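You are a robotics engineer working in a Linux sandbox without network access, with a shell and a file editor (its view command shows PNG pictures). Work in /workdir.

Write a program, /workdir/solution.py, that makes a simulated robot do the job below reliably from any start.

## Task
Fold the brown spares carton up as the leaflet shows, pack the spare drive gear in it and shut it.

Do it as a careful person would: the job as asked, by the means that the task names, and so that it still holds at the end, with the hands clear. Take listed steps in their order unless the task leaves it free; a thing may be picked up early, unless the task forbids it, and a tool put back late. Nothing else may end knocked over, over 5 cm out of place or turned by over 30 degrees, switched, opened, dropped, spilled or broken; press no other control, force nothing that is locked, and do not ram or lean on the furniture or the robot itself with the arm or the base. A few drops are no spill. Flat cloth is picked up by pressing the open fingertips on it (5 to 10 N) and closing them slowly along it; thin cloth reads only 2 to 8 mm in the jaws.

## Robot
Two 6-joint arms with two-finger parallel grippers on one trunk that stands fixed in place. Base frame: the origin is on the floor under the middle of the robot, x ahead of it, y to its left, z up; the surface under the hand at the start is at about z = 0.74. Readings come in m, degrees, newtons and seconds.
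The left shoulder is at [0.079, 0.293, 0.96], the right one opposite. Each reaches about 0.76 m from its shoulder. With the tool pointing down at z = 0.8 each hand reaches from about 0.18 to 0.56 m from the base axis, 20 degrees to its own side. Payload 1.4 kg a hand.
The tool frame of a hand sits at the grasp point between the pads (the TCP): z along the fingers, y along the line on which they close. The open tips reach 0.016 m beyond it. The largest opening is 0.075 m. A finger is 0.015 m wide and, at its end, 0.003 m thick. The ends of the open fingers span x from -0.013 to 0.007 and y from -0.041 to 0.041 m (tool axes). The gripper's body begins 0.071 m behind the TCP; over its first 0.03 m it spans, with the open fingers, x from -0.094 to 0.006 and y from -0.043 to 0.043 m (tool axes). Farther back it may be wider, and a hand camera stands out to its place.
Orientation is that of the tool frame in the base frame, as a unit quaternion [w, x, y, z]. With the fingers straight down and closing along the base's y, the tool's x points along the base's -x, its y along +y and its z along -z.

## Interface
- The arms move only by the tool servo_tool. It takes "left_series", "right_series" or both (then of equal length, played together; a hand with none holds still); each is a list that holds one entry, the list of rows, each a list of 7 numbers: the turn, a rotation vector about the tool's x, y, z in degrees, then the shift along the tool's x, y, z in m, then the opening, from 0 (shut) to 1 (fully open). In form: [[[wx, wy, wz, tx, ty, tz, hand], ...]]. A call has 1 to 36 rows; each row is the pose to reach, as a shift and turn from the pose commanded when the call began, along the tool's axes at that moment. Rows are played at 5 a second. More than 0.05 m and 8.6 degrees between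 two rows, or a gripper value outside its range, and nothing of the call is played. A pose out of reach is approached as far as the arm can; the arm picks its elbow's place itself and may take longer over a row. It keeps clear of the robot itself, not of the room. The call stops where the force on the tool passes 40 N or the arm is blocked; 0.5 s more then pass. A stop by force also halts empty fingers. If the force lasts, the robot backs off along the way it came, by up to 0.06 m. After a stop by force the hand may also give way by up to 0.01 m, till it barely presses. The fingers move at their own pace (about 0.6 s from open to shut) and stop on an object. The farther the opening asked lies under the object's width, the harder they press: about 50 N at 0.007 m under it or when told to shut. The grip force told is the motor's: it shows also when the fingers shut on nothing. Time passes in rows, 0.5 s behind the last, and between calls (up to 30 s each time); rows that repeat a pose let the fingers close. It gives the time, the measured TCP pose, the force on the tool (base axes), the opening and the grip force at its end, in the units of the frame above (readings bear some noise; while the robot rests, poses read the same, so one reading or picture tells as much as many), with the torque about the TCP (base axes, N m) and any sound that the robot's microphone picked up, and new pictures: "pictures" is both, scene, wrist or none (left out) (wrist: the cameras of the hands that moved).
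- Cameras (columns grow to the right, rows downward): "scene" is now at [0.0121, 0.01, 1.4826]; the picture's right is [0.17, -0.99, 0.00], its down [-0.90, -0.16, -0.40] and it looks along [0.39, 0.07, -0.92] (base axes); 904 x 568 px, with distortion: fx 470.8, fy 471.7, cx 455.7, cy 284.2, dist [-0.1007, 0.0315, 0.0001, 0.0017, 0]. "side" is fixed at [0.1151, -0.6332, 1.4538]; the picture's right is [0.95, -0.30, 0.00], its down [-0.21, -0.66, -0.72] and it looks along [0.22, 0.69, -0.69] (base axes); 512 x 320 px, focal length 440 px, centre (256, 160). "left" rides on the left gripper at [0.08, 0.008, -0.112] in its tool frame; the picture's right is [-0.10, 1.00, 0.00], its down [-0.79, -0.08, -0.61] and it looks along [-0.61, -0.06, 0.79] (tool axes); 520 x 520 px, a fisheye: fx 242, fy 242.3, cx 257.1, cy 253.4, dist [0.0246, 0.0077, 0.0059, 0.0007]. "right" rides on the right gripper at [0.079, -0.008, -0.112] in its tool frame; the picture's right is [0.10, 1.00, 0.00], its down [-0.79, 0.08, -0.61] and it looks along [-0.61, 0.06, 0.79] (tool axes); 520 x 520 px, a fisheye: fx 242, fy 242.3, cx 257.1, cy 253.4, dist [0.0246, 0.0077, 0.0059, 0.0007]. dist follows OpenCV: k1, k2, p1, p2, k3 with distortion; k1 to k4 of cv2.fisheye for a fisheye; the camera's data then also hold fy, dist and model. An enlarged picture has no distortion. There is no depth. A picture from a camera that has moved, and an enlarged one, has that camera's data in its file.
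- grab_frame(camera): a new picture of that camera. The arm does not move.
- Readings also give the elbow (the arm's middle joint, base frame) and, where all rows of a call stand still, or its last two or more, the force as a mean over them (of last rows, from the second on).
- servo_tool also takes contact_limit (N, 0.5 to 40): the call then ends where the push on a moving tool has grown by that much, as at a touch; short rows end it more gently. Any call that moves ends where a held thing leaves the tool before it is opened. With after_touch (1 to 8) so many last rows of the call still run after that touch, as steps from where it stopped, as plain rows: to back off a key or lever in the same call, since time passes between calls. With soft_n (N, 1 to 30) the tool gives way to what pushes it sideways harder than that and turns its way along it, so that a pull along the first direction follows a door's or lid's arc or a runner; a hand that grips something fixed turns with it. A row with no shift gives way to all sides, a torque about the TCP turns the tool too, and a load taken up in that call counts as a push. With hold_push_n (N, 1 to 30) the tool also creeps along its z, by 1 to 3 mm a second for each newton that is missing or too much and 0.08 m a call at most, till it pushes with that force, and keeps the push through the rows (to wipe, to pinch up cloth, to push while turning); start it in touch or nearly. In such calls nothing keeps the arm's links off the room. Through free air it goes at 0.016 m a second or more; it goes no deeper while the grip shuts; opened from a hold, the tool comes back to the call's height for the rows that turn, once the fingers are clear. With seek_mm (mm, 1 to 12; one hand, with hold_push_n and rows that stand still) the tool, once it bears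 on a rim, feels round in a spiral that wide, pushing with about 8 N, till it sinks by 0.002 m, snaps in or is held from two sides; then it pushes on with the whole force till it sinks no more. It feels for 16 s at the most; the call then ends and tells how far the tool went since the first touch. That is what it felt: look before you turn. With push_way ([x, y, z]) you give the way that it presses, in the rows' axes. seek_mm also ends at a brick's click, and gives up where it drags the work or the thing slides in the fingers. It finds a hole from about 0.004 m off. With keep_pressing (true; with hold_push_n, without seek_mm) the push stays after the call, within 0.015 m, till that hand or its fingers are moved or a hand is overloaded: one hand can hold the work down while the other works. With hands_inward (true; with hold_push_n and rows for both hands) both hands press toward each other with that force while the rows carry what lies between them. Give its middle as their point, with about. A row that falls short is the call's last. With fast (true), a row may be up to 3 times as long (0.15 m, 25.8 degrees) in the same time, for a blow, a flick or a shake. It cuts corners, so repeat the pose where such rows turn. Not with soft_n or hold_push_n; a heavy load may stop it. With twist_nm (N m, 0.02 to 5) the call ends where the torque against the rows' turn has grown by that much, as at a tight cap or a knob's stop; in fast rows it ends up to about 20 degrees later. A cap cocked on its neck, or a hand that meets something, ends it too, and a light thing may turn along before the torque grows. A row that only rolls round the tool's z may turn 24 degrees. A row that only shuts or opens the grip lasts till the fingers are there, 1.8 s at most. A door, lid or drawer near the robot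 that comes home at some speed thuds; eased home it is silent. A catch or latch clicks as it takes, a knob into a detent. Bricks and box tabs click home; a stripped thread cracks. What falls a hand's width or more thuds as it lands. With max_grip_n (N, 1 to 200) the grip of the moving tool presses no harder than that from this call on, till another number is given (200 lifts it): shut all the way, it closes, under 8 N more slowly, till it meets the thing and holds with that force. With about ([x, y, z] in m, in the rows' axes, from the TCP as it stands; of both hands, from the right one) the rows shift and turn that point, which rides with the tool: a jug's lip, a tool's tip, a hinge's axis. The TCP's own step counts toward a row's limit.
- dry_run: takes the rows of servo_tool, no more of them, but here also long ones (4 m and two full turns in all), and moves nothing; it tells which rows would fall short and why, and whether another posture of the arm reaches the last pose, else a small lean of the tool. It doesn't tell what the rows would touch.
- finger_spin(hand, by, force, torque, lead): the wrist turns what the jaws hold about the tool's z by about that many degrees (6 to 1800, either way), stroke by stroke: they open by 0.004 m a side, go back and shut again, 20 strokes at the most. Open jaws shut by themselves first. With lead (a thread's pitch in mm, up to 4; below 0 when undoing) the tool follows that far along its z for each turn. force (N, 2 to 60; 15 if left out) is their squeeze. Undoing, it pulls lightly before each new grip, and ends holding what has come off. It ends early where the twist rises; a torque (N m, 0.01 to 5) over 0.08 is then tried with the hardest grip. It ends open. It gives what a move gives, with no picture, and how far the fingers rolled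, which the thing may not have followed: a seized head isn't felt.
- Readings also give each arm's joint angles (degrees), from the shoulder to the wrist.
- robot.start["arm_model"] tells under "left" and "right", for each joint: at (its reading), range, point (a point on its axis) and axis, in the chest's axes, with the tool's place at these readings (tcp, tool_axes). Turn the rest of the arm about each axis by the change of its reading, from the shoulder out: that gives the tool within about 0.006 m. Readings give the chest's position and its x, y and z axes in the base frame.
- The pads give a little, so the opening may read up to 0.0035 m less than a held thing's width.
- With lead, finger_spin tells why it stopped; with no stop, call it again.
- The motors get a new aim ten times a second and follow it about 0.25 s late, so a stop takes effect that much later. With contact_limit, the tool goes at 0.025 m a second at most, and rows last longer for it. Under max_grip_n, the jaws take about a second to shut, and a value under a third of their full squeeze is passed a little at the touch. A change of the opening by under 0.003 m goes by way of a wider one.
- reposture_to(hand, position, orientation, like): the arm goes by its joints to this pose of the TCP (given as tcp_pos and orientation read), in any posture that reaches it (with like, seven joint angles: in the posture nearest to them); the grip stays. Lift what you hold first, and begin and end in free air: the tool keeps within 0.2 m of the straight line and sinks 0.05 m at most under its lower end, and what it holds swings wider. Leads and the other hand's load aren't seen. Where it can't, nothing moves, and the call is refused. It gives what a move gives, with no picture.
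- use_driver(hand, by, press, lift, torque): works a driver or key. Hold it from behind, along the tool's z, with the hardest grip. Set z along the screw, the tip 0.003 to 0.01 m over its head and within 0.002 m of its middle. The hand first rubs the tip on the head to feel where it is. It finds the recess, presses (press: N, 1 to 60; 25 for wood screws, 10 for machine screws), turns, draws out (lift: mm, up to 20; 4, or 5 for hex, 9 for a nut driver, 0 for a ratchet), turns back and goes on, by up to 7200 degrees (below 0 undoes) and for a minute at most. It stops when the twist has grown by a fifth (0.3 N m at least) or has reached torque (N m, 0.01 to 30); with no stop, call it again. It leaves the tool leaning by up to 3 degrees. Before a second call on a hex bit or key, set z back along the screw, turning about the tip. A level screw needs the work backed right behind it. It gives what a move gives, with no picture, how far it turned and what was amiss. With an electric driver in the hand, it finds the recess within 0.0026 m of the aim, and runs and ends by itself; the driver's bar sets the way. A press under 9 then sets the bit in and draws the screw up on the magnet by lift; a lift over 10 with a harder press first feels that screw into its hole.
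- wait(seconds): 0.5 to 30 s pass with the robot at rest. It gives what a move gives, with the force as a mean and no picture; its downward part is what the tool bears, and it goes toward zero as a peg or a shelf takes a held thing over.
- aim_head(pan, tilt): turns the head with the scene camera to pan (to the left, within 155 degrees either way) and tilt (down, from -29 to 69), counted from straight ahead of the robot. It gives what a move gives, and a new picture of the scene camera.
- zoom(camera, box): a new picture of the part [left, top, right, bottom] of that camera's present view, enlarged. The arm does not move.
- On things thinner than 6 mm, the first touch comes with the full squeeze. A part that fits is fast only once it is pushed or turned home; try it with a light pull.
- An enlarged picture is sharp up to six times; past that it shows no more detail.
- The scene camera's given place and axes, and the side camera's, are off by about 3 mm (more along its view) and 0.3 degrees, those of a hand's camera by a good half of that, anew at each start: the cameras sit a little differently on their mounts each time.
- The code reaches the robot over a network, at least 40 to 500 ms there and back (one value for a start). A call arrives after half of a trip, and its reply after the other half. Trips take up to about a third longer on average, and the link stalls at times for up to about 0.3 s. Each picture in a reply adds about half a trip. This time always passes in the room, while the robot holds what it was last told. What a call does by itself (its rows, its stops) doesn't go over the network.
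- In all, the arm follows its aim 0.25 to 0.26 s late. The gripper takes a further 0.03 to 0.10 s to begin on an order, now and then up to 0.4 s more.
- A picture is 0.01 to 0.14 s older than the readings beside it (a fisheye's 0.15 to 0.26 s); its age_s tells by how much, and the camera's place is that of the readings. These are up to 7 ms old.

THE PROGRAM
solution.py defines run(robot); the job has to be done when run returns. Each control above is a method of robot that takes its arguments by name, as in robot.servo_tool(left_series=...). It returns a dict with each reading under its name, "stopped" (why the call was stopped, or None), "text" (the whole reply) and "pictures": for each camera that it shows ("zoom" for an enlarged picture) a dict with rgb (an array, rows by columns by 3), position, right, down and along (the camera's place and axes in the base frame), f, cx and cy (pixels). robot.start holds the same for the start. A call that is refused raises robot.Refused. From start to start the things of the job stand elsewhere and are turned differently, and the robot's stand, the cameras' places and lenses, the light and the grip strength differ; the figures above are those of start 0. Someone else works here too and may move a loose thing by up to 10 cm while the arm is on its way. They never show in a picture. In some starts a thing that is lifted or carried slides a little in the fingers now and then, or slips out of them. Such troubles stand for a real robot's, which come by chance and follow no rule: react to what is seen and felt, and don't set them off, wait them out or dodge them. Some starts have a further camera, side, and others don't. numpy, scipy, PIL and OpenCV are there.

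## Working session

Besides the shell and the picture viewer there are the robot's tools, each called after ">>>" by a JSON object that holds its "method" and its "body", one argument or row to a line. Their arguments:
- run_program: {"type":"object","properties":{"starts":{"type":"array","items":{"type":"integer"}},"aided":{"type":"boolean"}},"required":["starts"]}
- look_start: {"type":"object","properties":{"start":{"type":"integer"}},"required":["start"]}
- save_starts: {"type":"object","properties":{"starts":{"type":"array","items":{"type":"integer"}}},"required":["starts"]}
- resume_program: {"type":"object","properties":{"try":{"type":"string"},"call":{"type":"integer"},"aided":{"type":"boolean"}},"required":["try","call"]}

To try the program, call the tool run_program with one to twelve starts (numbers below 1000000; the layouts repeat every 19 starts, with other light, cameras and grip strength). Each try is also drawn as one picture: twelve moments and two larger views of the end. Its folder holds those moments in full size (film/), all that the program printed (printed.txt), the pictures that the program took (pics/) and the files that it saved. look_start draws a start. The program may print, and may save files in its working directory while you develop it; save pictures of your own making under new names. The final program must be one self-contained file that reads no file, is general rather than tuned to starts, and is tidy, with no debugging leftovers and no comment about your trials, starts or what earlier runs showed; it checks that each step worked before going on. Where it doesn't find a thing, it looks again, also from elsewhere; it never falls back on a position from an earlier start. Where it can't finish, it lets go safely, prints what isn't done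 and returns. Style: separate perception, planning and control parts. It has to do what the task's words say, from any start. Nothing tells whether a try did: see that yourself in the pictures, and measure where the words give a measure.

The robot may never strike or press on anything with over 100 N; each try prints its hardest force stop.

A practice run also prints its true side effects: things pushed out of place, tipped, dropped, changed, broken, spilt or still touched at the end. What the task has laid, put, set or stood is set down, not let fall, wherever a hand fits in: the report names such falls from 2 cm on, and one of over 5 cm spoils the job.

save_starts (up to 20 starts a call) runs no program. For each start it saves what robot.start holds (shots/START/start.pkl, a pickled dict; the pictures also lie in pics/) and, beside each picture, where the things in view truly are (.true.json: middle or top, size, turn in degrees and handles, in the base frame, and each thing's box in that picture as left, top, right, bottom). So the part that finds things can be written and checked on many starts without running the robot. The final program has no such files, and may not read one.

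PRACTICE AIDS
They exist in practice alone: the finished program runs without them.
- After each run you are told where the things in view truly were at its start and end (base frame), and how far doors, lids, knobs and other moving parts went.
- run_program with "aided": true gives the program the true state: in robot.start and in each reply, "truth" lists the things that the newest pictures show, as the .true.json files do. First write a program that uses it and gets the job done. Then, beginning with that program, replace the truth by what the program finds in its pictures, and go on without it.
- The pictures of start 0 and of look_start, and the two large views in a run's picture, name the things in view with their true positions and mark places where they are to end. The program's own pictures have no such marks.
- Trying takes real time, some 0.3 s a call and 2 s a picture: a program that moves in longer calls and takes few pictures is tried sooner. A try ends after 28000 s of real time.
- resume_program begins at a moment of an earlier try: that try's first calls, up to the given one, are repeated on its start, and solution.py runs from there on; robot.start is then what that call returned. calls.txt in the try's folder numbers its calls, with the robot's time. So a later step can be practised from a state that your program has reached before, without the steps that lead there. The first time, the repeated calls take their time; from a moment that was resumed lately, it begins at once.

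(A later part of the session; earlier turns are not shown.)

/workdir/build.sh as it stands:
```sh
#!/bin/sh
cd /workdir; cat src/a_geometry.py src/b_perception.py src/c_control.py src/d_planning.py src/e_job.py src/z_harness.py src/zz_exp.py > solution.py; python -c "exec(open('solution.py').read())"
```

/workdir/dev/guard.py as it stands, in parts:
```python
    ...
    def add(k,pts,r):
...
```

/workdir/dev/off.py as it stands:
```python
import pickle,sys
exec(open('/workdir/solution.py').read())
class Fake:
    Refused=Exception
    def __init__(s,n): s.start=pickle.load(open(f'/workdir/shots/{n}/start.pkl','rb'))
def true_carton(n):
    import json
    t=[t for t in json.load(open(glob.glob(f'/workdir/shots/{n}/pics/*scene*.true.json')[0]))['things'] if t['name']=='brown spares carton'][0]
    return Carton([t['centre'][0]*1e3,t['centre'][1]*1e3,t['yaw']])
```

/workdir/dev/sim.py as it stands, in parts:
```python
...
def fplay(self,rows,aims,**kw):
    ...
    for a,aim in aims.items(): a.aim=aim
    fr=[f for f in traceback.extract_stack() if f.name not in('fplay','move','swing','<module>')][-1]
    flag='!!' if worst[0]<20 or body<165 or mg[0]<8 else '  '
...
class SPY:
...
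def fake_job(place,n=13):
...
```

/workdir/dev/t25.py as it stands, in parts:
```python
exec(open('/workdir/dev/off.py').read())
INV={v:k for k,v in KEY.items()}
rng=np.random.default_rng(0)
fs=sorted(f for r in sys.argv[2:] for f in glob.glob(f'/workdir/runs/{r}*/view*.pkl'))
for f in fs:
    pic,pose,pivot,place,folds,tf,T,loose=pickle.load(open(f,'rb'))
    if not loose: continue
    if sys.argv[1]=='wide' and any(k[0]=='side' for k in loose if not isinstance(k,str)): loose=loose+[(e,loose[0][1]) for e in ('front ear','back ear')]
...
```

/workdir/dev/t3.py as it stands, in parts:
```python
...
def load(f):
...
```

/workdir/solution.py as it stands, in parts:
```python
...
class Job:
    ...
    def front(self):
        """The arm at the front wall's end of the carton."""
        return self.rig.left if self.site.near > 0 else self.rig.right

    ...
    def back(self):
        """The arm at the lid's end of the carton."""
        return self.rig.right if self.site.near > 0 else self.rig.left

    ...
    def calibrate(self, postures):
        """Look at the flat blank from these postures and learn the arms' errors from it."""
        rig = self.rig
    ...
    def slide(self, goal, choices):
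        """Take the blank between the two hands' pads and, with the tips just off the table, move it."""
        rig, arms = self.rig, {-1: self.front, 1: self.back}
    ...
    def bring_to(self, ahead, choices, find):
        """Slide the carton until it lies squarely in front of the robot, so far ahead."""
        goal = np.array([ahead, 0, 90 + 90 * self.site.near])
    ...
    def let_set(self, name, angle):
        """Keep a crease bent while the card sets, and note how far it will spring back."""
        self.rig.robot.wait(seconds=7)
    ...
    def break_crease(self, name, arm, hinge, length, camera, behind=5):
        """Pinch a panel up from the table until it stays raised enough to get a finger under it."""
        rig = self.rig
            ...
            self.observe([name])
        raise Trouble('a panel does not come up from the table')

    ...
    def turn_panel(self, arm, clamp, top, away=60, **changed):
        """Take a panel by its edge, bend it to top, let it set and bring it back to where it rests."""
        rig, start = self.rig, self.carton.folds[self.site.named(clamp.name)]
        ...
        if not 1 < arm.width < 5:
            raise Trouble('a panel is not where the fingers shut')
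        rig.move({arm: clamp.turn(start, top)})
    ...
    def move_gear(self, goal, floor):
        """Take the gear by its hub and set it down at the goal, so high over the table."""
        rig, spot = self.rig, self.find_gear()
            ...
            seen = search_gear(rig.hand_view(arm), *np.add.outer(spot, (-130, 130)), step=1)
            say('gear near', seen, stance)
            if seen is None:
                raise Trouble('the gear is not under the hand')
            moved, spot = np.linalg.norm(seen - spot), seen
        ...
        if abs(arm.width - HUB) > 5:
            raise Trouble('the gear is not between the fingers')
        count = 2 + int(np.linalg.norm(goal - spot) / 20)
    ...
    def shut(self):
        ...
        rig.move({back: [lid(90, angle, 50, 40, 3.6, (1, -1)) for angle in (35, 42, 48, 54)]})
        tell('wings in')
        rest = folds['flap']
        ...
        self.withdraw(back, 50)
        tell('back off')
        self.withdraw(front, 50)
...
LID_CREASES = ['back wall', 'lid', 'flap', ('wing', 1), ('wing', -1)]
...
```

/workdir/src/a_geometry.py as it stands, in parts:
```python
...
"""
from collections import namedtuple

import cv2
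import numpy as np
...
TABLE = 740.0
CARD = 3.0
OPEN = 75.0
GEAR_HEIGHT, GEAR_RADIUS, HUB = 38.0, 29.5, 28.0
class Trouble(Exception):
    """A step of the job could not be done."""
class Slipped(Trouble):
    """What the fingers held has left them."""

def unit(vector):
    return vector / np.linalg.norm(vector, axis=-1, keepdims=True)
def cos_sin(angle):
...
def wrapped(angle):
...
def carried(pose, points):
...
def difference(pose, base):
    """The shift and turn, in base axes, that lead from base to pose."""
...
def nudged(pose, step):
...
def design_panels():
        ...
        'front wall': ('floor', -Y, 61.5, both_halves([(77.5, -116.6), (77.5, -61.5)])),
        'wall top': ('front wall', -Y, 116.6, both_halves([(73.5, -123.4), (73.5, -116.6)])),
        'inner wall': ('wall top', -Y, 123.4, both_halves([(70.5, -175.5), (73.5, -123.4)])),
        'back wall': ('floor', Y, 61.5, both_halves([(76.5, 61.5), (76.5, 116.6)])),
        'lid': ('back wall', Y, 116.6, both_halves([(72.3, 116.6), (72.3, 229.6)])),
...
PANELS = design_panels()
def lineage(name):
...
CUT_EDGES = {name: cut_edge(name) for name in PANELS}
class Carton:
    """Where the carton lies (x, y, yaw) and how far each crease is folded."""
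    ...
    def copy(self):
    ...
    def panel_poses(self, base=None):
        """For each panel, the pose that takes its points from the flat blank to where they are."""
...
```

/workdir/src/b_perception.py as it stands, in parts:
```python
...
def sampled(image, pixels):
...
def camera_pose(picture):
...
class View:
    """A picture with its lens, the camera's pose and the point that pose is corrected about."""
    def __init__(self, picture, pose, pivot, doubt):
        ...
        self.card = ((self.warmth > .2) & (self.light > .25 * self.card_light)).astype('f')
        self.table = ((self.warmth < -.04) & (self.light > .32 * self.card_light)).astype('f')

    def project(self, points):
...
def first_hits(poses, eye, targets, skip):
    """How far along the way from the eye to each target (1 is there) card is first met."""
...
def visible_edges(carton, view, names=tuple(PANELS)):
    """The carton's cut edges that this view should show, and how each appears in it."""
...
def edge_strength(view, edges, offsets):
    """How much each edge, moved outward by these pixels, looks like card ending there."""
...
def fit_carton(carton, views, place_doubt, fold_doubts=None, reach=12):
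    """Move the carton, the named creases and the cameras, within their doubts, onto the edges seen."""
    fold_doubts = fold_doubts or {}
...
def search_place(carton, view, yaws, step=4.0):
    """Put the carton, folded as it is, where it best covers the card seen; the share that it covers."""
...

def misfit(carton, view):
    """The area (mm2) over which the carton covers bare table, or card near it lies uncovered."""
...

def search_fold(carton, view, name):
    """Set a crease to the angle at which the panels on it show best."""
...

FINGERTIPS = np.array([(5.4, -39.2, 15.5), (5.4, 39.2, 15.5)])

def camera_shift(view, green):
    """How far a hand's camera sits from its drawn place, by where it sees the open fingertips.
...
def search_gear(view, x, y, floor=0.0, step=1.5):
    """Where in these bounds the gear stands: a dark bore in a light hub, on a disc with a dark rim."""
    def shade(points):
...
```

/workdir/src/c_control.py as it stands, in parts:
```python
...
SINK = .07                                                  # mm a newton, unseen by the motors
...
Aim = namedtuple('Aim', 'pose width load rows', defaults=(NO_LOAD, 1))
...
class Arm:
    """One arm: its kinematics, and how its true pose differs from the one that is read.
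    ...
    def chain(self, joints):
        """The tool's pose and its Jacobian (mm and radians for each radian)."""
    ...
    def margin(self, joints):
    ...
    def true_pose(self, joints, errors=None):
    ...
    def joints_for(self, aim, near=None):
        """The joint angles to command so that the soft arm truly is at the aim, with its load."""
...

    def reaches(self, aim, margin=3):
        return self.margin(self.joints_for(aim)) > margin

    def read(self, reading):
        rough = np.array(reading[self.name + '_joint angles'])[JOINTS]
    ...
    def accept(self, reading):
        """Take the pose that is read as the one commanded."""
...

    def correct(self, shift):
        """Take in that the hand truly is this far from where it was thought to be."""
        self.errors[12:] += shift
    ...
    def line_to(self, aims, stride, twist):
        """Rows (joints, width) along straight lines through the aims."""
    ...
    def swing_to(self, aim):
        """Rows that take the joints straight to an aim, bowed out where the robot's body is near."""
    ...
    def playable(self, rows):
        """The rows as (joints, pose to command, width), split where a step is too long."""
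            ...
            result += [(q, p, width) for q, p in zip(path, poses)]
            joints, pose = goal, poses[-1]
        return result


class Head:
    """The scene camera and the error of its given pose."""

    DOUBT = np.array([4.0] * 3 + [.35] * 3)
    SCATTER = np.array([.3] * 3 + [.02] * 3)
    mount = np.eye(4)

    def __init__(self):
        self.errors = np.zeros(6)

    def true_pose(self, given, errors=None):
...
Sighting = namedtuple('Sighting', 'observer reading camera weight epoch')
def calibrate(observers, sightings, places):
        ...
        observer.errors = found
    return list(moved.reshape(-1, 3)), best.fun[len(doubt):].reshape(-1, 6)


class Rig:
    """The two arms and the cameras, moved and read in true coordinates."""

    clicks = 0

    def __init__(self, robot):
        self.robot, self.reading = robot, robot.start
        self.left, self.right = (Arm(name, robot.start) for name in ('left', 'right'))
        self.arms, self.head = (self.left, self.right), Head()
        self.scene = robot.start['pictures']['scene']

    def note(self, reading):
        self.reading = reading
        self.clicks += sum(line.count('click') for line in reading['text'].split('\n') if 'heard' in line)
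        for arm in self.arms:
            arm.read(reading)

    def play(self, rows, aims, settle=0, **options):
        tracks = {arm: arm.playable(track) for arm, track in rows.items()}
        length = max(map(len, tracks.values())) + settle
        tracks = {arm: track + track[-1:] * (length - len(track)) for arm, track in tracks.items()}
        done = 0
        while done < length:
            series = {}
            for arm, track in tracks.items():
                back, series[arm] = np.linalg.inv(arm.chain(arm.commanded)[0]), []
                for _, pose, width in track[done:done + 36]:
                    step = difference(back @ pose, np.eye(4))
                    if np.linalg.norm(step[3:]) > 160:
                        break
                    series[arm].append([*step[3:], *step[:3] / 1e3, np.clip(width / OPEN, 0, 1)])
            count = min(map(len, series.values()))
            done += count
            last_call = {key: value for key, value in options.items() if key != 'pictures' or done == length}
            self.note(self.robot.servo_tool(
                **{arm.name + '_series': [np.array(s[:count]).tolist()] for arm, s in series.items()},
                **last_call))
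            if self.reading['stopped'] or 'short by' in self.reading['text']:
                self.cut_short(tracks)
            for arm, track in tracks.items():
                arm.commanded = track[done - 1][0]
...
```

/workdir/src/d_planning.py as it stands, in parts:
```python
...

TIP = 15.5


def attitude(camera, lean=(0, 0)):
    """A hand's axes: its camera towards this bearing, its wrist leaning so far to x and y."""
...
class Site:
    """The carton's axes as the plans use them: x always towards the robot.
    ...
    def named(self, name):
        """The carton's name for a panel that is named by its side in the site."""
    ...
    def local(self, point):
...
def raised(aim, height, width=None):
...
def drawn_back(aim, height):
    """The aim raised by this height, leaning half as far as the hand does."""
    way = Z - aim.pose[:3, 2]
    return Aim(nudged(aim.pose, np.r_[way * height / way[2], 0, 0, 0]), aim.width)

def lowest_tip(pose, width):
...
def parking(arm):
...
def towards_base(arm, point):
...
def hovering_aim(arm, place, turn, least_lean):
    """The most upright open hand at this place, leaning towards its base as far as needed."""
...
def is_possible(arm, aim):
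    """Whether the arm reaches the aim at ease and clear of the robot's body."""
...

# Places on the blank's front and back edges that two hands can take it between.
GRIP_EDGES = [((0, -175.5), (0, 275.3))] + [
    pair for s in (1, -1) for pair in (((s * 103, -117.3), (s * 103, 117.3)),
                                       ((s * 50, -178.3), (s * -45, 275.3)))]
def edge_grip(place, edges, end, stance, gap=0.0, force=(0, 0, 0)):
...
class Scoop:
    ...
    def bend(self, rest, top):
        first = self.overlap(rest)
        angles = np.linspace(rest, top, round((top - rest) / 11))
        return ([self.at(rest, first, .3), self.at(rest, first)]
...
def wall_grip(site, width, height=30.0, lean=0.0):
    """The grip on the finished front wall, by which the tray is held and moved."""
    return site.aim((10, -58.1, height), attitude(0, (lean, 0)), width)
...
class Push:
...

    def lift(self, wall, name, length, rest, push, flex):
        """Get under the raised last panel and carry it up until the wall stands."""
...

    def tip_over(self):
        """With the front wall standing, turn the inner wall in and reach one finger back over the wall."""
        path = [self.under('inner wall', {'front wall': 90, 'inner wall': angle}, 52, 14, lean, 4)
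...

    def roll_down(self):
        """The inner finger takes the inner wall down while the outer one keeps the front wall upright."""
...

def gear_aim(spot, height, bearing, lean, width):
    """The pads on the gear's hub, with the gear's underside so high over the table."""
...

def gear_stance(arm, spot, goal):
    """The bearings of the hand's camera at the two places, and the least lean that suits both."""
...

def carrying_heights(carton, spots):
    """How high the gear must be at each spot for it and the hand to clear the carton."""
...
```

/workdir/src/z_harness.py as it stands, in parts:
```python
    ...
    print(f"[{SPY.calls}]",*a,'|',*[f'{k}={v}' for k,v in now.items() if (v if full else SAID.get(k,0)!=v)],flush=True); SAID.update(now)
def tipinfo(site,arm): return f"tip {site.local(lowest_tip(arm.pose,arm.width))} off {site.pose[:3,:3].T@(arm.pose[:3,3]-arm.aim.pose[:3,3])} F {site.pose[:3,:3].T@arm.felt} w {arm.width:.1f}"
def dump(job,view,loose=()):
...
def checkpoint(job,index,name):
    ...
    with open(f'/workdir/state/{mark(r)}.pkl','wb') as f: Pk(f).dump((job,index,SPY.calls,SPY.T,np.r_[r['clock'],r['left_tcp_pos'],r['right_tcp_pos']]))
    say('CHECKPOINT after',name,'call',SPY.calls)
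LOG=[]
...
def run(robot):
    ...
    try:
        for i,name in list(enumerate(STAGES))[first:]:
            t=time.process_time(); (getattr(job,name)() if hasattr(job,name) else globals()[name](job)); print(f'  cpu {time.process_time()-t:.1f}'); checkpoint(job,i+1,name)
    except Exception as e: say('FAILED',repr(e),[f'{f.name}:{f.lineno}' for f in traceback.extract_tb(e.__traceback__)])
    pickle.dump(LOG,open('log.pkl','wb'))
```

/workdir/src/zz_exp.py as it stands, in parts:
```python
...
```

View /workdir/pics/m.png

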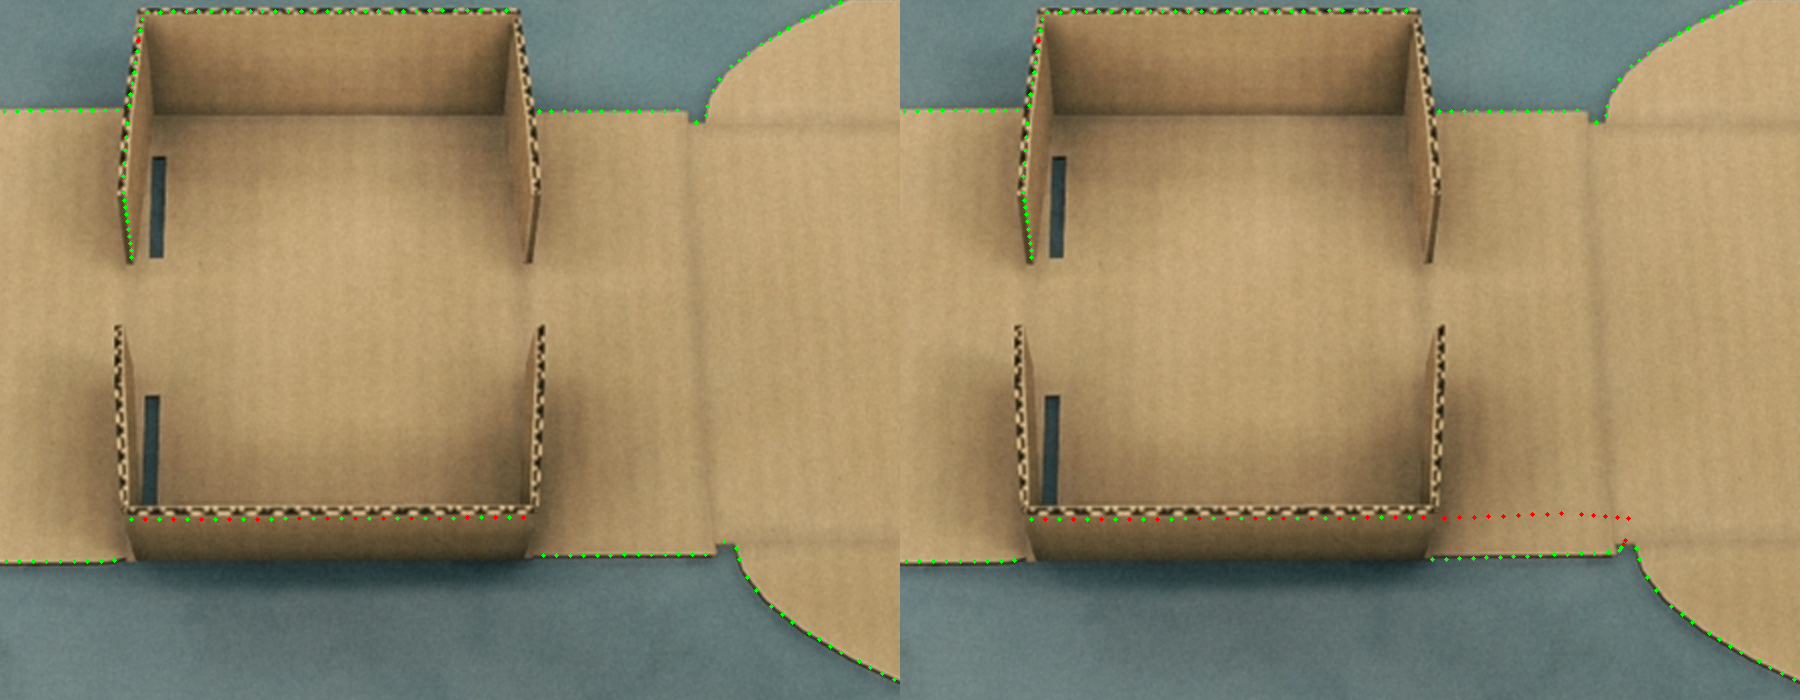

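```bash
cd /workdir; python - <<'EOF'
p='src/b_perception.py'; s=open(p).read()
s=s.replace('''        self.table = ((self.warmth < -.04)''','''        shade = np.log(self.light)
        self.rough = cv2.GaussianBlur(np.abs(shade - cv2.GaussianBlur(shade, (0, 0), 2.5)), (0, 0), 1.5)
        self.table = ((self.warmth < -.04)''')
a=s.index('def search_fold'); b=s.index("FINGERTIPS =")
s=s[:a]+'''def flutes(carton, view, names):
    """For points on the cut edges that face the camera, how clearly (-1 to 1) corrugation shows there."""
    poses, eye, marks = carton.panel_poses(), view.pose[:3, 3], [np.zeros(0)]
    for name in names:
        points, normals = CUT_EDGES[name]
        points = carried(poses[name], points + Z * CARD / 2)
        points = points[(unit(eye - points) * (normals @ poses[name][:3, :3].T)).sum(1) > .8]
        own = {other: np.full(len(points), other == name) for other in PANELS}
        points = points[first_hits(poses, eye, points, own) > .995]
        if len(points):
            marks.append(np.clip(sampled(view.rough, view.project(points)[None])[0] / .05 - 1, -1, 1))
    return np.concatenate(marks)


def evidence(carton, view, names=tuple(PANELS), reach=2):
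    """How well the picture bears these panels out, and the share of their edges that it shows."""
    edges = visible_edges(carton, view, names)
    found = np.zeros(0, bool)
    if len(edges.owner):
        found = edge_strength(view, edges, np.arange(-reach, reach + .1)).max(1) > .08
    return (found.sum() - (~found).sum() / 2 + 1.5 * flutes(carton, view, names).sum() - misfit(carton, view) / 60,
            found.sum() / max(len(found), 1))


def search_fold(carton, view, name):
    """Set a crease to the angle at which the panels on it show best."""
    names = [other for other in PANELS if name in lineage(other)]
    angles, scores = np.arange(-20 if name == 'flap' else -10, 101, 4.0), []
    for angle in angles:
        carton.folds[name] = angle
        scores.append(evidence(carton, view, names, 5)[0])
    carton.folds[name] = angles[np.argmax(scores)]


def track_carton(carton, view, loose):
    """The carton as this view shows it, and the share of its edges that is found.

    The loose creases are sought both near where they are expected and over all their angles.
    """
    def fitted(guess):
        fit_carton(guess, [view], (8, 8, 3), dict.fromkeys(loose, 10), reach=20)
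        return *evidence(guess, view), guess

    score, share, best = fitted(carton.copy())
    for guess in (best.copy(), Carton(best.place, carton.folds)):
        before = dict(guess.folds)
        for name in loose:
            search_fold(guess, view, name)
        if all(abs(guess.folds[name] - before[name]) < 7 for name in loose):
            break
        searched = fitted(guess)
        if searched[0] > score + 3:
            score, share, best = searched
    return best, share


'''+s[b:]
open(p,'w').write(s)
EOF
./build.sh; python dev/t25.py wide 040 046 039 038| cut -c1-200
cat > dev/t27.py <<'EOF'
exec(open('/workdir/dev/off.py').read())
for f,name in (('040_start8/view156',('back ear',1)),('040_start8/view156',('back ear',-1)),('040_start13/view052',('back ear',-1)),('040_start8/view102',('front ear',1))):
  pic,pose,pivot,place,folds,tf,T,loose=pickle.load(open(f'/workdir/runs/{f}.pkl','rb'))
  v=View(pic,pose,pivot,(.5,.05)); c=Carton(place,folds); fit_carton(c,[v],(8,8,3),dict.fromkeys(loose,10),reach=20); o=[]
  for a in range(-10,101,4):
    c.folds[name]=a; o.append(f'{a}:{flutes(c,v,[name]).sum():.0f}')
  print(f,*o)
EOF
python dev/t27.py
```

```text
039  038  LS=13 LFE=0 LBE=0  |  asis share 0.80 mis 5722 LS-2 LFE-0 LBE+0 0.7s  wrong share 0.80 mis 5828 LS-2 LFE-1 LBE+0 1.5s
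039  047  LS=24 LFE=0 LBE=0  |  asis share 0.78 mis 7548 LS-4 LFE+1 LBE+2 0.7s  wrong share 0.78 mis 7586 LS-4 LFE+2 LBE+2 0.7s
039  057  LS=83 LFE=-1 LBE=-1  |  asis share 0.77 mis 7624 LS-1 LFE+1 LBE+1 0.7s  wrong share 0.77 mis 7624 LS-1 LFE+1 LBE+1 0.7s
039  036  LS=13 LFE=0 LBE=1  |  asis share 0.75 mis 881 LS-1 LFE-0 LBE+0 0.7s  wrong share 0.75 mis 879 LS-1 LFE-0 LBE+0 1.5s
039  046  LS=23 LFE=0 LBE=1  |  asis share 0.73 mis 1075 LS-3 LFE+1 LBE+1 0.7s  wrong share 0.74 mis 1379 LS+12 LFE-1 LBE+2 1.5s
039  056  LS=83 LFE=-1 LBE=-1  |  asis share 0.74 mis 2693 LS-1 LFE+1 LBE+1 0.7s  wrong share 0.74 mis 2747 LS-1 LFE+1 LBE+1 1.5s
040  033  LS=13 LFE=0 LBE=0  |  asis share 0.80 mis 5641 LS-1 LFE-1 LBE+0 0.7s  wrong share 0.78 mis 5963 LS+32 LFE+9 LBE+6 1.5s
040  042  LS=22 LFE=0 LBE=0  |  asis share 0.78 mis 7266 LS-3 LFE-0 LBE+1 0.7s  wrong share 0.78 mis 7265 LS-3 LFE-1 LBE+2 1.4s
040  052  LS=82 LFE=-0 LBE=-0  |  asis share 0.77 mis 7411 LS-1 LFE+1 LBE+1 0.7s  wrong share 0.77 mis 7408 LS-0 LFE+1 LBE+1 1.5s
040  034  LS=14 LFE=0 LBE=1  |  asis share 0.75 mis 861 LS-1 LFE-0 LBE+0 0.7s  wrong share 0.74 mis 1118 LS+30 LFE+10 LBE+4 1.5s
040  043  LS=19 LFE=0 LBE=1  |  asis share 0.73 mis 1204 LS-2 LFE-0 LBE+1 0.7s  wrong share 0.73 mis 1141 LS-2 LFE-0 LBE+1 1.5s
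040  053  LS=83 LFE=-1 LBE=-1  |  asis share 0.73 mis 2935 LS-1 LFE+1 LBE+1 0.7s  wrong share 0.73 mis 2935 LS-1 LFE+1 LBE+1 0.7s
040  073  RS=9 RFE=0 RBE=1  |  asis share 0.87 mis 1084 RS-2 RFE+2 RBE+1 0.7s  wrong share 0.87 mis 1394 RS-2 RFE+2 RBE+1 1.4s
040  083  RS=11 RFE=0 RBE=1  |  asis share 0.86 mis 1246 RS-4 RFE+2 RBE+2 0.7s  wrong share 0.87 mis 1253 RS-4 RFE+2 RBE+3 0.7s
040  092  RS=22 RFE=0 RBE=1  |  asis share 0.84 mis 1564 RS-4 RFE-0 RBE+4 0.7s  wrong share 0.85 mis 1601 RS-4 RFE-0 RBE+3 1.5s
040  102  RS=84 RFE=-6 RBE=-6  |  asis share 0.89 mis 1698 RS-0 RFE-0 RBE-1 0.7s  wrong share 0.89 mis 1703 RS-0 RFE-0 RBE-0 0.6s
040  134  LFE=86 RFE=86  |  asis share 0.91 mis 1289 LFE-1 RFE+1 1.0s  wrong share 0.91 mis 1049 LFE-1 RFE+10 0.9s
040  156  LBE=86 RBE=86  |  asis share 0.96 mis 640 LBE+1 RBE+1 0.4s  wrong share 0.96 mis 732 LBE-1 RBE-0 0.9s
040  166  IW=13  |  asis share 0.94 mis 750 IW+1 0.3s  wrong share 0.94 mis 791 IW+1 0.3s
040  175  IW=18  |  asis share 0.96 mis 766 IW-0 0.3s  wrong share 0.96 mis 763 IW-0 0.3s
046  215  FL=12  |  asis share 0.99 mis 331 FL-3 0.3s  wrong share 0.99 mis 369 FL-2 0.3s
046  224  FL=24  |  asis share 0.98 mis 378 FL+3 0.3s  wrong share 0.99 mis 348 FL+3 0.3s
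046  241  BW=45 LID=4 FL=25 RW=0 LW=0  |  asis share 0.89 mis 1688 BW+1 LID-1 FL-3 RW-3 LW+0 1.3s  wrong share 0.91 mis 1662 BW+1 LID-2 FL-3 RW-3 LW+0 2.6s
046  250  BW=43 LID=4 FL=2 RW=0 LW=88  |  asis share 0.73 mis 2597 BW+3 LID-4 FL+3 RW+0 LW+0 1.2s  wrong share 0.75 mis 2604 BW+3 LID-3 FL+3 RW+0 LW-0 2.7s
046  259  BW=39 LID=3 FL=-9 RW=57 LW=88  |  asis share 0.86 mis 3366 BW-1 LID+0 FL+2 RW+1 LW-1 1.4s  wrong share 0.88 mis 3565 BW-1 LID+0 FL+2 RW+9 LW-2 2.7s
046  270  BW=39 LID=3 FL=-9 RW=89 LW=88  |  asis share 0.87 mis 3140 BW+2 LID-2 FL+6 RW-1 LW+0 2.6s  wrong share 0.88 mis 3223 BW+4 LID-4 FL+8 RW-0 LW+0 2.5s
046  279  BW=33 LID=4 FL=65 RW=89 LW=88  |  asis share 0.81 mis 2592 BW-1 LID+1 FL+0 RW-2 LW-0 1.2s  wrong share 0.82 mis 2798 BW-2 LID+2 FL-1 RW-1 LW-1 2.6s
046  282  BW=33 LID=4 FL=65 RW=89 LW=88  |  asis share 0.85 mis 635 BW-1 LID+1 FL+0 RW-1 LW+0 1.3s  wrong share 0.85 mis 779 BW-1 LID+1 FL-1 RW-1 LW+0 2.5s
046  293  BW=33 LID=4 FL=65 RW=89 LW=88  |  asis share 0.88 mis 811 BW-1 LID+2 FL+0 RW-1 LW-0 1.2s  wrong share 0.88 mis 1029 BW-1 LID+2 FL-1 RW-1 LW-0 2.5s
040_start8/view156 -10:-6 -6:-9 -2:-9 2:-7 6:-7 10:-7 14:-7 18:-7 22:-7 26:-6 30:-6 34:-6 38:-6 42:-6 46:-6 50:-5 54:-5 58:-5 62:-4 66:-3 70:-2 74:-1 78:2 82:8 86:9 90:7 94:2 98:1
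040_start8/view156 -10:0 -6:0 -2:0 2:0 6:0 10:0 14:0 18:0 22:0 26:0 30:0 34:-2 38:-1 42:-1 46:-1 50:-1 54:-2 58:-1 62:-2 66:-2 70:-2 74:-3 78:-3 82:0 86:5 90:-3 94:-3 98:-3
040_start13/view052 -10:1 -6:2 -2:2 2:4 6:7 10:3 14:0 18:-1 22:-3 26:-3 30:-6 34:-6 38:-6 42:-7 46:-7 50:-8 54:-8 58:-8 62:-9 66:-9 70:-9 74:-9 78:-9 82:-9 86:-8 90:-9 94:-9 98:-8
040_start8/view102 -10:10 -6:9 -2:3 2:-2 6:-4 10:-5 14:-6 18:-6 22:-6 26:-6 30:-7 34:-7 38:-7 42:-7 46:-7 50:-7 54:-7 58:-7 62:-7 66:-7 70:-7 74:-7 78:-8 82:-7 86:-7 90:-7 94:-7 98:-5
```

```bash
cd /workdir; cp -r src src_046; python - <<'EOF'
p='src/c_control.py'; s=open(p).read()
a=s.index('class Rig:'); 
s=s[:a]+'''class Rig:
    """The two arms and the cameras, moved and read in true coordinates."""

    def __init__(self, robot):
        self.robot, self.reading, self.clicks = robot, robot.start, 0
        self.left, self.right = (Arm(name, robot.start) for name in ('left', 'right'))
        self.arms, self.head = (self.left, self.right), Head()
        self.scene = robot.start['pictures']['scene']

    def note(self, reading):
        self.reading = reading
        self.clicks += sum(line.count('click') for line in reading['text'].splitlines() if 'heard' in line)
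        for arm in self.arms:
            arm.read(reading)

    def wait(self, seconds):
        self.note(self.robot.wait(seconds=seconds))

    def play(self, rows, aims, settle=0, **options):
        tracks = {arm: arm.playable(track) for arm, track in rows.items()}
        length = max(map(len, tracks.values())) + settle
        tracks = {arm: track + track[-1:] * (length - len(track)) for arm, track in tracks.items()}
        done = 0
        while done < length:
            series = {arm: arm.series(track[done:done + 36]) for arm, track in tracks.items()}
            count = min(map(len, series.values()))
            done += count
            asked = {key: value for key, value in options.items() if key != 'pictures' or done == length}
            try:
                self.note(self.robot.servo_tool(
                    **{arm.name + '_series': rows[:count] for arm, rows in series.items()}, **asked))
            except self.robot.Refused as refusal:
                raise Trouble(f'a move was refused ({refusal})') from refusal
            if self.reading['stopped'] or 'short by' in self.reading['text']:
                self.cut_short(tracks)
            for arm, track in tracks.items():
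                arm.commanded = track[done - 1][0]
                arm.aim = aims[arm] if done == length else Aim(arm.true_pose(arm.commanded), track[done - 1][2])

    def cut_short(self, moving):
        """A stop makes both hands rest where they are: take that in, and tell what happened."""
        stop = self.reading['stopped']
        for arm in self.arms if stop else moving:
            arm.accept(self.reading)
        if 'left the tool' in str(stop):
            raise Slipped('a thing slipped out of the fingers')
        raise Trouble('a move was cut short')

    def move(self, paths, stride=30, twist=7.5, **options):
        """Take each hand along straight lines through its aims."""
        self.play({arm: arm.line_to(aims, stride, twist) for arm, aims in paths.items()},
                  {arm: aims[-1] for arm, aims in paths.items()}, **options)

    def swing(self, aims, **options):
        """Take each hand to its aim by its joints, through free air."""
        self.play({arm: arm.swing_to(aim) for arm, aim in aims.items()}, aims, **options)

    def work(self, arm, aims):
        """Go through the aims one by one, also where card slides out from between the fingers."""
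        other = self.right if arm is self.left else self.left
        hold = other.aim._replace(rows=3)
        for aim in aims:
            try:
                self.move({arm: [aim]})
            except Slipped:
                self.move({other: [hold]})
                self.move({arm: [aim]})

    def park(self, arms=None):
        aims = {arm: parking(arm) for arm in arms or self.arms if not arm.is_at(parking(arm))}
        if aims:
            self.swing(aims, settle=1)

    def withdraw(self, arm, height=85):
        rest = raised(arm.aim, 2)._replace(rows=2)
        self.move({arm: [rest, drawn_back(rest, height)]})

    def let_go(self):
        """Open both hands a little and draw them back, whatever they were at."""
        for arm in sorted(self.arms, key=lambda arm: np.abs(arm.aim.load).sum()):
            here = Aim(arm.pose, min(arm.width + 18, OPEN), rows=4)
            if not arm.is_at(parking(arm)):
                for away in (drawn_back(here, 80), raised(here, 70), drawn_back(here, 40), here):
                    with suppress(Trouble):
                        self.move({arm: [raised(here, 1)._replace(rows=4), away]})
                        break

    def feel_for(self, aims):
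        """Lower fingertips to aims that lie on a surface, and take its height as they find it."""
        self.move({arm: [raised(aim, 7)] for arm, aim in aims.items()})
        free = {arm: arm.felt[2] for arm in aims}
        seeking = list(aims)
        for depth in (2.5, 5.5, 8.5, 12):
            self.move({arm: [raised(aims[arm], -depth)] for arm in seeking}, stride=6)
            for arm in list(seeking):
                push = arm.felt[2] - free[arm]
                above = lowest_tip(arm.pose, arm.width)[2] - lowest_tip(aims[arm].pose, aims[arm].width)[2]
                if push > 3 and above > 1 - depth:
                    arm.correct(-Z * (above + SINK * push))
                    say('touch', arm.name, round(above + SINK * push, 1), round(push, 1))
                    seeking.remove(arm)
            if not seeking:
                return
        raise Trouble('the table is not where it was seen')

    def hand_view(self, arm, doubt=(1.0, .25)):
        """The picture of a hand's camera that came with the last move."""
        picture = self.reading['pictures'][arm.name]
        return View(picture, arm.pose @ arm.mount, arm.pose[:3, 3], doubt)

    def scene_view(self, picture, doubt=(.5, .05)):
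        pose = self.head.true_pose(camera_pose(picture))
        return View(picture, pose, pose[:3, 3], doubt)

    def turn_head(self, pan):
        self.scene = self.robot.aim_head(pan=pan, tilt=66)['pictures']['scene']

    def look(self):
        self.scene = self.robot.grab_frame(camera='scene')['pictures']['scene']
        return self.scene_view(self.scene)

    def look_closely(self, point, span):
        """An enlarged picture of the scene camera, about span wide around a point."""
        view = self.scene_view(self.scene)
        size = np.array(view.red.shape[::-1])
        half = size / size[0] * span / 2 * view.focal[0] / np.linalg.norm(point - view.pose[:3, 3])
        middle = np.clip(view.project(point), half, size - half)
        box = [int(v) for v in np.r_[middle - half, middle + half]]
        return self.scene_view(self.robot.zoom(camera='scene', box=box)['pictures']['zoom'])

    def seek(self, finder, what):
        """What the finder makes out in the scene; the head looks to both sides if need be."""
        for pan in (0, 30, -30):
            if pan:
                self.turn_head(pan)
            found = finder(self.look())
            if pan:
                self.turn_head(0)
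            if found is not None:
                return found
        raise Trouble(f'{what} is not to be seen')

    def check_mount(self, arm):
        """Correct the place of a hand's camera with a picture taken with the fingers open."""
        picture = self.reading['pictures'][arm.name]
        arm.brightest = np.maximum(arm.brightest, picture['rgb'][..., 1])
        shift = camera_shift(View(picture, arm.drawn_mount, None, (0, 0)), arm.brightest.astype('f'))
        arm.mount = nudged(arm.drawn_mount, np.r_[shift, 0, 0, 0])
'''
s=s.replace('''    def correct(self, shift):
        """Take in that the hand''','''    def is_at(self, aim):
        return np.abs(difference(aim.pose, self.aim.pose)).max() < 1

    def correct(self, shift):
        """Take in that the hand''')
s=s.replace('''            joints, pose = goal, poses[-1]
        return result
''','''            joints, pose = goal, poses[-1]
        return result

    def series(self, track):
        """As many rows of a track as fit in one call, in the robot's own form."""
        back, rows = np.linalg.inv(self.chain(self.commanded)[0]), []
        for _, pose, width in track:
            step = difference(back @ pose, np.eye(4))
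            if np.linalg.norm(step[3:]) > 160:
                break
            rows.append(np.r_[step[3:], step[:3] / 1e3, np.clip(width / OPEN, 0, 1)].tolist())
        return rows
''')
open(p,'w').write(s)

p='src/a_geometry.py'; s=open(p).read()
s=s.replace("from collections import namedtuple\n","from collections import namedtuple\nfrom contextlib import suppress\n")
open(p,'w').write(s)

p='src/b_perception.py'; s=open(p).read()
s=s.replace('''def misfit(carton, view):''','''def find_carton(carton, view, yaws):
    """The carton, folded as it is, wherever this view shows it; None if it does not."""
    found = carton.copy()
    if search_place(found, view, yaws) < .35:
        return None
    fit_carton(found, [view], (20, 20, 5), reach=8)
    return found


def misfit(carton, view):''')
open(p,'w').write(s)

p='src/d_planning.py'; s=open(p).read()
a=s.index('    def lift(self'); b=s.index('    def tip_over')
s=s[:a]+'''    def on_face(self, name, folds, radius, lean, push, extra=(0, 0), clear=0.0, width=0):
        """The upper fingertip bears on a panel so far from its crease, with an extra force inward and up."""
        hinge = hinge_of(name, folds)
        force = push * hinge.axes(folds[name])[1]
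        return self.at(hinge.outside(folds[name], radius, clear), lean,
                       np.add((-self.end * force[1], force[2]), extra), width)

    def lift(self, wall, name, length, folds, push, flex):
        """Get under the raised last panel and carry it up until the wall stands; the creases flex so much."""
        edge = hinge_of(name, folds).outside(folds[name], length)[2]
        first, start = np.clip((edge - 7.5) / cos_sin(50 - self.TAPER)[0], 5, 14), folds[wall]
        path = [self.under(name, folds, length, first, 50, 0, 16), self.under(name, folds, length, first, 50, push)]
        for angle in np.linspace(start + 8, 90, 11):
            bent = {other: folds[other] + turn * min(1, (angle - start) / 16) for other, turn in flex.items()}
            path.append(self.under(name, {**folds, **bent, wall: angle}, length,
                                   np.interp(angle, (8, 40), (first, 14)), np.interp(angle, (45, 90), (50, 38)), push))
        return path

'''+s[b:]
a=s.index('    def roll_down'); b=s.index('def gear_aim')
s=s[:a]+'''    def draw_in(self, folds):
        """Raise a front wall that has sprung back, by a fingertip on top of its half-turned inner wall."""
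        names = FRONT_CREASES
        start = [folds[name] for name in names]
        steps = [dict(zip(names, step)) for step in np.linspace(start, np.maximum(start, (90, 11, 78)), 6)]
        return ([self.on_face('inner wall', steps[0], 36, 0, 0, clear=10, width=64)]
                + [self.on_face('inner wall', step, 36, 0, 4, (1.5, 0), width=64) for step in steps])

    def roll_down(self, below):
        """The inner finger takes the inner wall down while the outer one keeps the front wall upright."""
        return [self.at(np.array([10, y, z]), 0, force, width) for y, z, width, force in (
            (-20, 58, 60, (1.5, -4)), (-22, 46, 48, (0, -4)), (-27, 36, 36, (0, -4)), (-33, 28, 28, (0, -6)),
            (-40, 22, 20, (0, -4)), (-46, 19, 13, (0, 0)), (-50.2, 18, 8, (0, 0))) if z < below]


class Closing:
    """The lid's way down: the back hand pushes the lid, the front hand steers its flap in."""

    def __init__(self, site, folds):
        self.behind, self.before, self.folds = Push(site, 1), Push(site, -1), folds

    def lid(self, angle, push=0.0, extra=(0, 0), radius=50, lean=40, wall=90, clear=0.0):
        return self.behind.on_face('lid', {'back wall': wall, 'lid': angle}, radius, lean, push, extra, clear)

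    def flap(self, lid, angle, push, radius=33, clear=0.0):
        return self.before.on_face('flap', {'back wall': 90, 'lid': lid, 'flap': angle}, radius, 45, push, clear=clear)

    def wings_in(self):
        """Raise the back wall by the lid, and tip the lid until its wings are between the sides."""
        wall, slack = self.folds['back wall'], self.folds['lid']
        radius = np.interp(slack, (10, 30), (97, 50))
        path = [self.lid(slack, push, (0, 0), radius, 55, wall, clear) for push, clear in ((0, 16), (1.5, 0))]
        path += [self.lid(angle, 175 / radius, (0, 0), radius, lean, rise)
                 for angle, lean, rise in np.linspace((slack + 5, 55, wall), (slack + 6, 45, 90), 7)[1:]]
        path += [self.lid(angle, push, extra, min(reach, radius), lean) for angle, push, extra, reach, lean in (
            (20, 3, (0, 0), 92, 45), (24, 3, (0, 0), 70, 45), (28, 4, (1, 0), 50, 45), (35, 3.8, (1, -1), 50, 40),
            (42, 3.8, (1, -1), 50, 40), (48, 3.8, (1, -1), 50, 40)) if angle > slack + 6]
        return path + [self.lid(54, 3.8, (1, -1)), self.lid(54, 0, (1.2, -4))]

    def to_flap(self):
        return [self.flap(54, self.folds['flap'], 0, clear=clear) for clear in (22, 3)]

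    def tuck(self):
        """Paths for the front and the back hand that bend the flap in and lower its edge behind the wall."""
        steps = [(56, self.folds['flap'] + 8, 3, 33, (1.2, -3))]
        steps += [(56, angle, 5.2, 33, (5.5, -3)) for angle in (87, 99, 110)]
        steps += [(lid, 108, 5.2, radius, (5.5, -4.5)) for lid, radius in ((63, 30), (69, 25), (75, 17))]
        return ([self.flap(*step[:4])._replace(rows=4) for step in steps],
                [self.lid(step[0], 0, step[4])._replace(rows=4) for step in steps])

    def home(self):
        return [self.lid(angle, 0, (2.5, -3.5))._replace(rows=3) for angle in (79, 84, 88)]


'''+s[b:]
a=s.index('def gear_stance'); b=s.index('def carrying_heights')
s=s[:a]+s[b:]
s+='''

def gear_plan(arm, carton, spot, goal):
    """The hand's bearing and lean at the gear, and the path on which it carries the gear over the goal."""
    count = 2 + int(np.linalg.norm(goal - spot) / 20)
    spots = np.linspace(spot, goal, count)
    heights = carrying_heights(carton, spots)
    for lean in range(0, 41, 5):
        for turn in (0, 30, -30, 60, -60):
            bearing = 180 + wrapped(towards_base(arm, np.r_[spot, 0]) + turn - 180)
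            path = [gear_aim(*step, lean, 0) for step in zip(spots, heights, np.linspace(bearing, 180, count))]
            ends = [gear_aim(at, height, way, lean, 55) for at, way in ((spot, bearing), (goal, 180)) for height in (0, 90)]
            if all(is_possible(arm, aim) for aim in ends + path[::2]):
                return bearing, lean, path
    raise Trouble('the gear is out of reach')


def is_in_the_way(spot):
    """Whether the gear stands where the carton is folded or the hands work."""
    return spot[0] < np.interp(abs(spot[1]), (150, 195), (505, 465))


def free_spot(view):
    """A bare place on the table, beyond the hands' work, for the gear to wait."""
    around = np.c_[np.transpose(cos_sin(np.arange(0, 360, 15))), np.zeros(24)] * np.reshape((15, 40, 60), (3, 1, 1))
    spots = np.array([(490, y) for y in (310, 270, 350, 230)], float)
    bare = [sampled(view.table, view.project(around + (*spot, TABLE))).mean() for spot in spots]
    return spots[np.argmax(np.minimum(bare, .95))]
'''
s=s.replace("TIP = 15.5\n","TIP = 15.5\nFRONT_CREASES = ['front wall', 'wall top', 'inner wall']\nLID_CREASES = ['back wall', 'lid', 'flap', ('wing', 1), ('wing', -1)]\n")
s=s.replace('''    way = Z - aim.pose[:3, 2]
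    return Aim(nudged(aim.pose, np.r_[way * height / way[2], 0, 0, 0]), aim.width)''','''    way = Z - aim.pose[:3, 2]
    return Aim(nudged(aim.pose, np.r_[way * height / way[2], 0, 0, 0]), aim.width)''')
open(p,'w').write(s)
EOF
cat > src/e_job.py <<'EOF'


# =================================================================== the job

class Bench:
    """The rig with what is known of the carton, and the ways to see, place and hold it."""

    def __init__(self, robot):
        self.rig = Rig(robot)
        self.carton = Carton((340, 0, 180))
        self.sightings, self.places = [], []
        self.holding_tray = False

    @property
    def site(self):
        return Site(self.carton)

    @property
    def front(self):
        """The arm at the front wall's end of the carton."""
        return self.rig.left if self.site.near > 0 else self.rig.right

    @property
    def back(self):
        """The arm at the lid's end of the carton."""
        return self.rig.right if self.site.near > 0 else self.rig.left

    def fold(self, name):
        return self.carton.folds[self.site.named(name)]

    def find(self, yaws):
        self.carton = self.rig.seek(lambda view: find_carton(self.carton, view, yaws), 'the carton')

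    def observe(self, loose=()):
        """Look at the carton with the free hands out of the way; the loose creases may have turned."""
        self.rig.park([self.back] if self.holding_tray else None)
        loose = [self.site.named(name) for name in loose]

        def tracked():
            view = self.rig.look_closely(carried(self.carton.pose, Y * 40), 560)
            dump(self, view, loose)
            return track_carton(self.carton, view, loose)

        carton, share = tracked()
        if share < .55 or np.abs(carton.place - self.carton.place).max() > 20:
            self.find(self.carton.place[2] + np.arange(-60, 61, 3))
            carton, share = max((carton, share), tracked(), key=lambda result: result[1])
        if share < .3:
            raise Trouble('the carton cannot be made out')
        self.carton = carton
        say('seen', self.carton.place, round(share, 2), seen_folds(self, loose))

    def has_moved(self):
        found = find_carton(self.carton, self.rig.look(), self.carton.place[2] + np.arange(-30, 31, 3))
        say('moved?', found and found.place - self.carton.place)
        return found is not None and np.abs(found.place - self.carton.place).max() > 9

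    def sight(self, observer, view, reading, reach):
        """Where this picture shows its camera to be, for the calibration."""
        fit = fit_carton(self.carton.copy(), [view], (0, 0, 0), reach=reach)
        if sum(fit.found.values()) < 60:
            return []
        spread = np.linalg.inv(fit.information[3:, 3:] + np.diag(view.doubt ** -2)) + np.diag(observer.SCATTER ** 2)
        camera = np.linalg.inv(self.carton.pose) @ view.pose
        weight = np.linalg.cholesky(np.linalg.inv(spread)).T
        return [Sighting(observer, reading, camera, weight, len(self.places))]

    def calibrate(self, postures):
        """Look at the flat blank from these postures and learn the arms' errors from it."""
        rig = self.rig
        seen = self.sight(rig.head, rig.scene_view(rig.scene, (6, .6)), camera_pose(rig.scene), 5)
        for aims in postures:
            rig.swing(aims, settle=1, pictures='wrist')
            for arm in aims:
                rig.check_mount(arm)
                seen += self.sight(arm, rig.hand_view(arm, (12, 5)), arm.joints, 12 if self.sightings else 30)
        rig.park()
        if self.has_moved() or not all(any(one.observer is arm for one in seen) for arm in rig.arms):
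            raise Trouble('the hands have not seen the blank lie still')
        self.sightings += seen
        self.places = calibrate([*rig.arms, rig.head], self.sightings, self.places + [self.carton.place])
        self.carton.place = self.places[-1].copy()
        for arm in rig.arms:
            arm.aim = Aim(arm.true_pose(arm.commanded), arm.aim.width)
        say('calibrated', len(seen), self.carton.place)

    def slide(self, goal, choices):
        """Take the blank between the two hands' pads and, with the tips just off the table, move it."""
        rig, arms = self.rig, {-1: self.front, 1: self.back}
        places, edges, stances = slide_plan(self.carton.place, goal, arms, choices)

        def grips(i, gap=0.0, squeeze=0.0, height=0.0):
            aims = {arm: edge_grip(places[i], edges, end, stances[end][i], gap, -end * squeeze * Y)
                    for end, arm in arms.items()}
            return {arm: raised(aim, height)._replace(load=aim.load, rows=2) for arm, aim in aims.items()}

        def follow(*steps):
            rig.move({arm: [aims[arm] for aims in steps] for arm in arms.values()}, stride=15)

        rig.swing(grips(0, 7, 0, 70))
        follow(grips(0, 7, 0, 25))
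        if self.has_moved():
            raise Trouble('the blank has been moved')
        rig.feel_for(grips(0, 7))
        follow(grips(0, 7), grips(0, 0, 2), grips(0, 0, 6), *[grips(i, 0, 6, 7) for i in range(len(places))])
        follow(grips(-1, 0, 4, 4), grips(-1, 2, 0, 4), grips(-1, 12, 0, 6), grips(-1, 12, 0, 70))
        self.carton.place = places[-1]

    def hold(self, arm, spot, axes, force, width=0, height=CARD):
        """Press the fingertips on the carton."""
        def pressing(share):
            return self.site.aim((*spot, height + SINK * share * force[2]), axes, width, None,
                                 np.multiply(force, (share > .9, share > .9, share)), 2 if share else 1)

        self.rig.swing({arm: drawn_back(pressing(0), 85)})
        self.rig.move({arm: [raised(pressing(0), 6), pressing(0), pressing(.6), pressing(1)]}, settle=1)

    def take_tray(self):
        if not self.holding_tray:
            rig, arm = self.rig, self.front
            rig.swing({arm: wall_grip(self.site, 45, 90)})
            rig.move({arm: [wall_grip(self.site, 45), wall_grip(self.site, 0)]}, settle=4, max_grip_n=35)
            say('tray', tipinfo(self.site, arm))
            if not 5 < arm.width < 14:
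                raise Trouble('the front wall is not between the fingers')
            rig.move({arm: [wall_grip(self.site, 0, 28)]})
            self.holding_tray = True

    def shift_tray(self, ahead, aside, turn):
        """Carry the tray to a place, aside towards the front hand and turned as seen in the site."""
        self.take_tray()
        self.rig.park([self.back])
        before = self.site
        goal = Carton((ahead, aside * before.near, 90 + (90 + turn) * before.near), self.carton.folds)
        after = Site(goal)
        self.rig.move({self.front: [wall_grip(before, 0, 31.5), wall_grip(after, 0, 31.5), wall_grip(after, 0, 28)]},
                      stride=12, twist=4)
        self.carton = goal
        self.observe(LID_CREASES)

    def release_tray(self):
        if self.holding_tray:
            self.holding_tray = False
            held = self.front.aim
            self.rig.move({self.front: [raised(held, 1, 30)._replace(rows=4), raised(held, 62, 30)]})

    def let_go(self):
        self.holding_tray = False
        self.rig.let_go()

    def repeat(self, action, is_done, loose=(), tries=3):
        """Act and look until a step is done; after a mishap the hands let go and begin it afresh."""
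        for _ in range(tries):
            if is_done():
                return True
            try:
                action()
            except Trouble as trouble:
                say('TROUBLE', trouble, where(trouble))
                self.let_go()
            self.observe(loose)
        return is_done()


class Job(Bench):
    """The steps of the leaflet, the packing and the shutting."""

    def __init__(self, robot):
        super().__init__(robot)
        self.packed = False

    def steps(self):
        return [('finding the blank', self.survey),
                ('laying the blank ready', self.arrange),
                ('raising the far side', lambda: self.raise_side(-1, 300)),
                ('raising the near side', lambda: self.raise_side(1, 361)),
                ('folding the front ears in', lambda: self.fold_ears(-1)),
                ('folding the back ears in', lambda: self.fold_ears(1)),
                ('raising and locking the front wall', self.front_wall),
                ('raising the back wall', self.back_wall),
                ('folding the wings in', self.wings),
                ('folding the flap in', self.flap),
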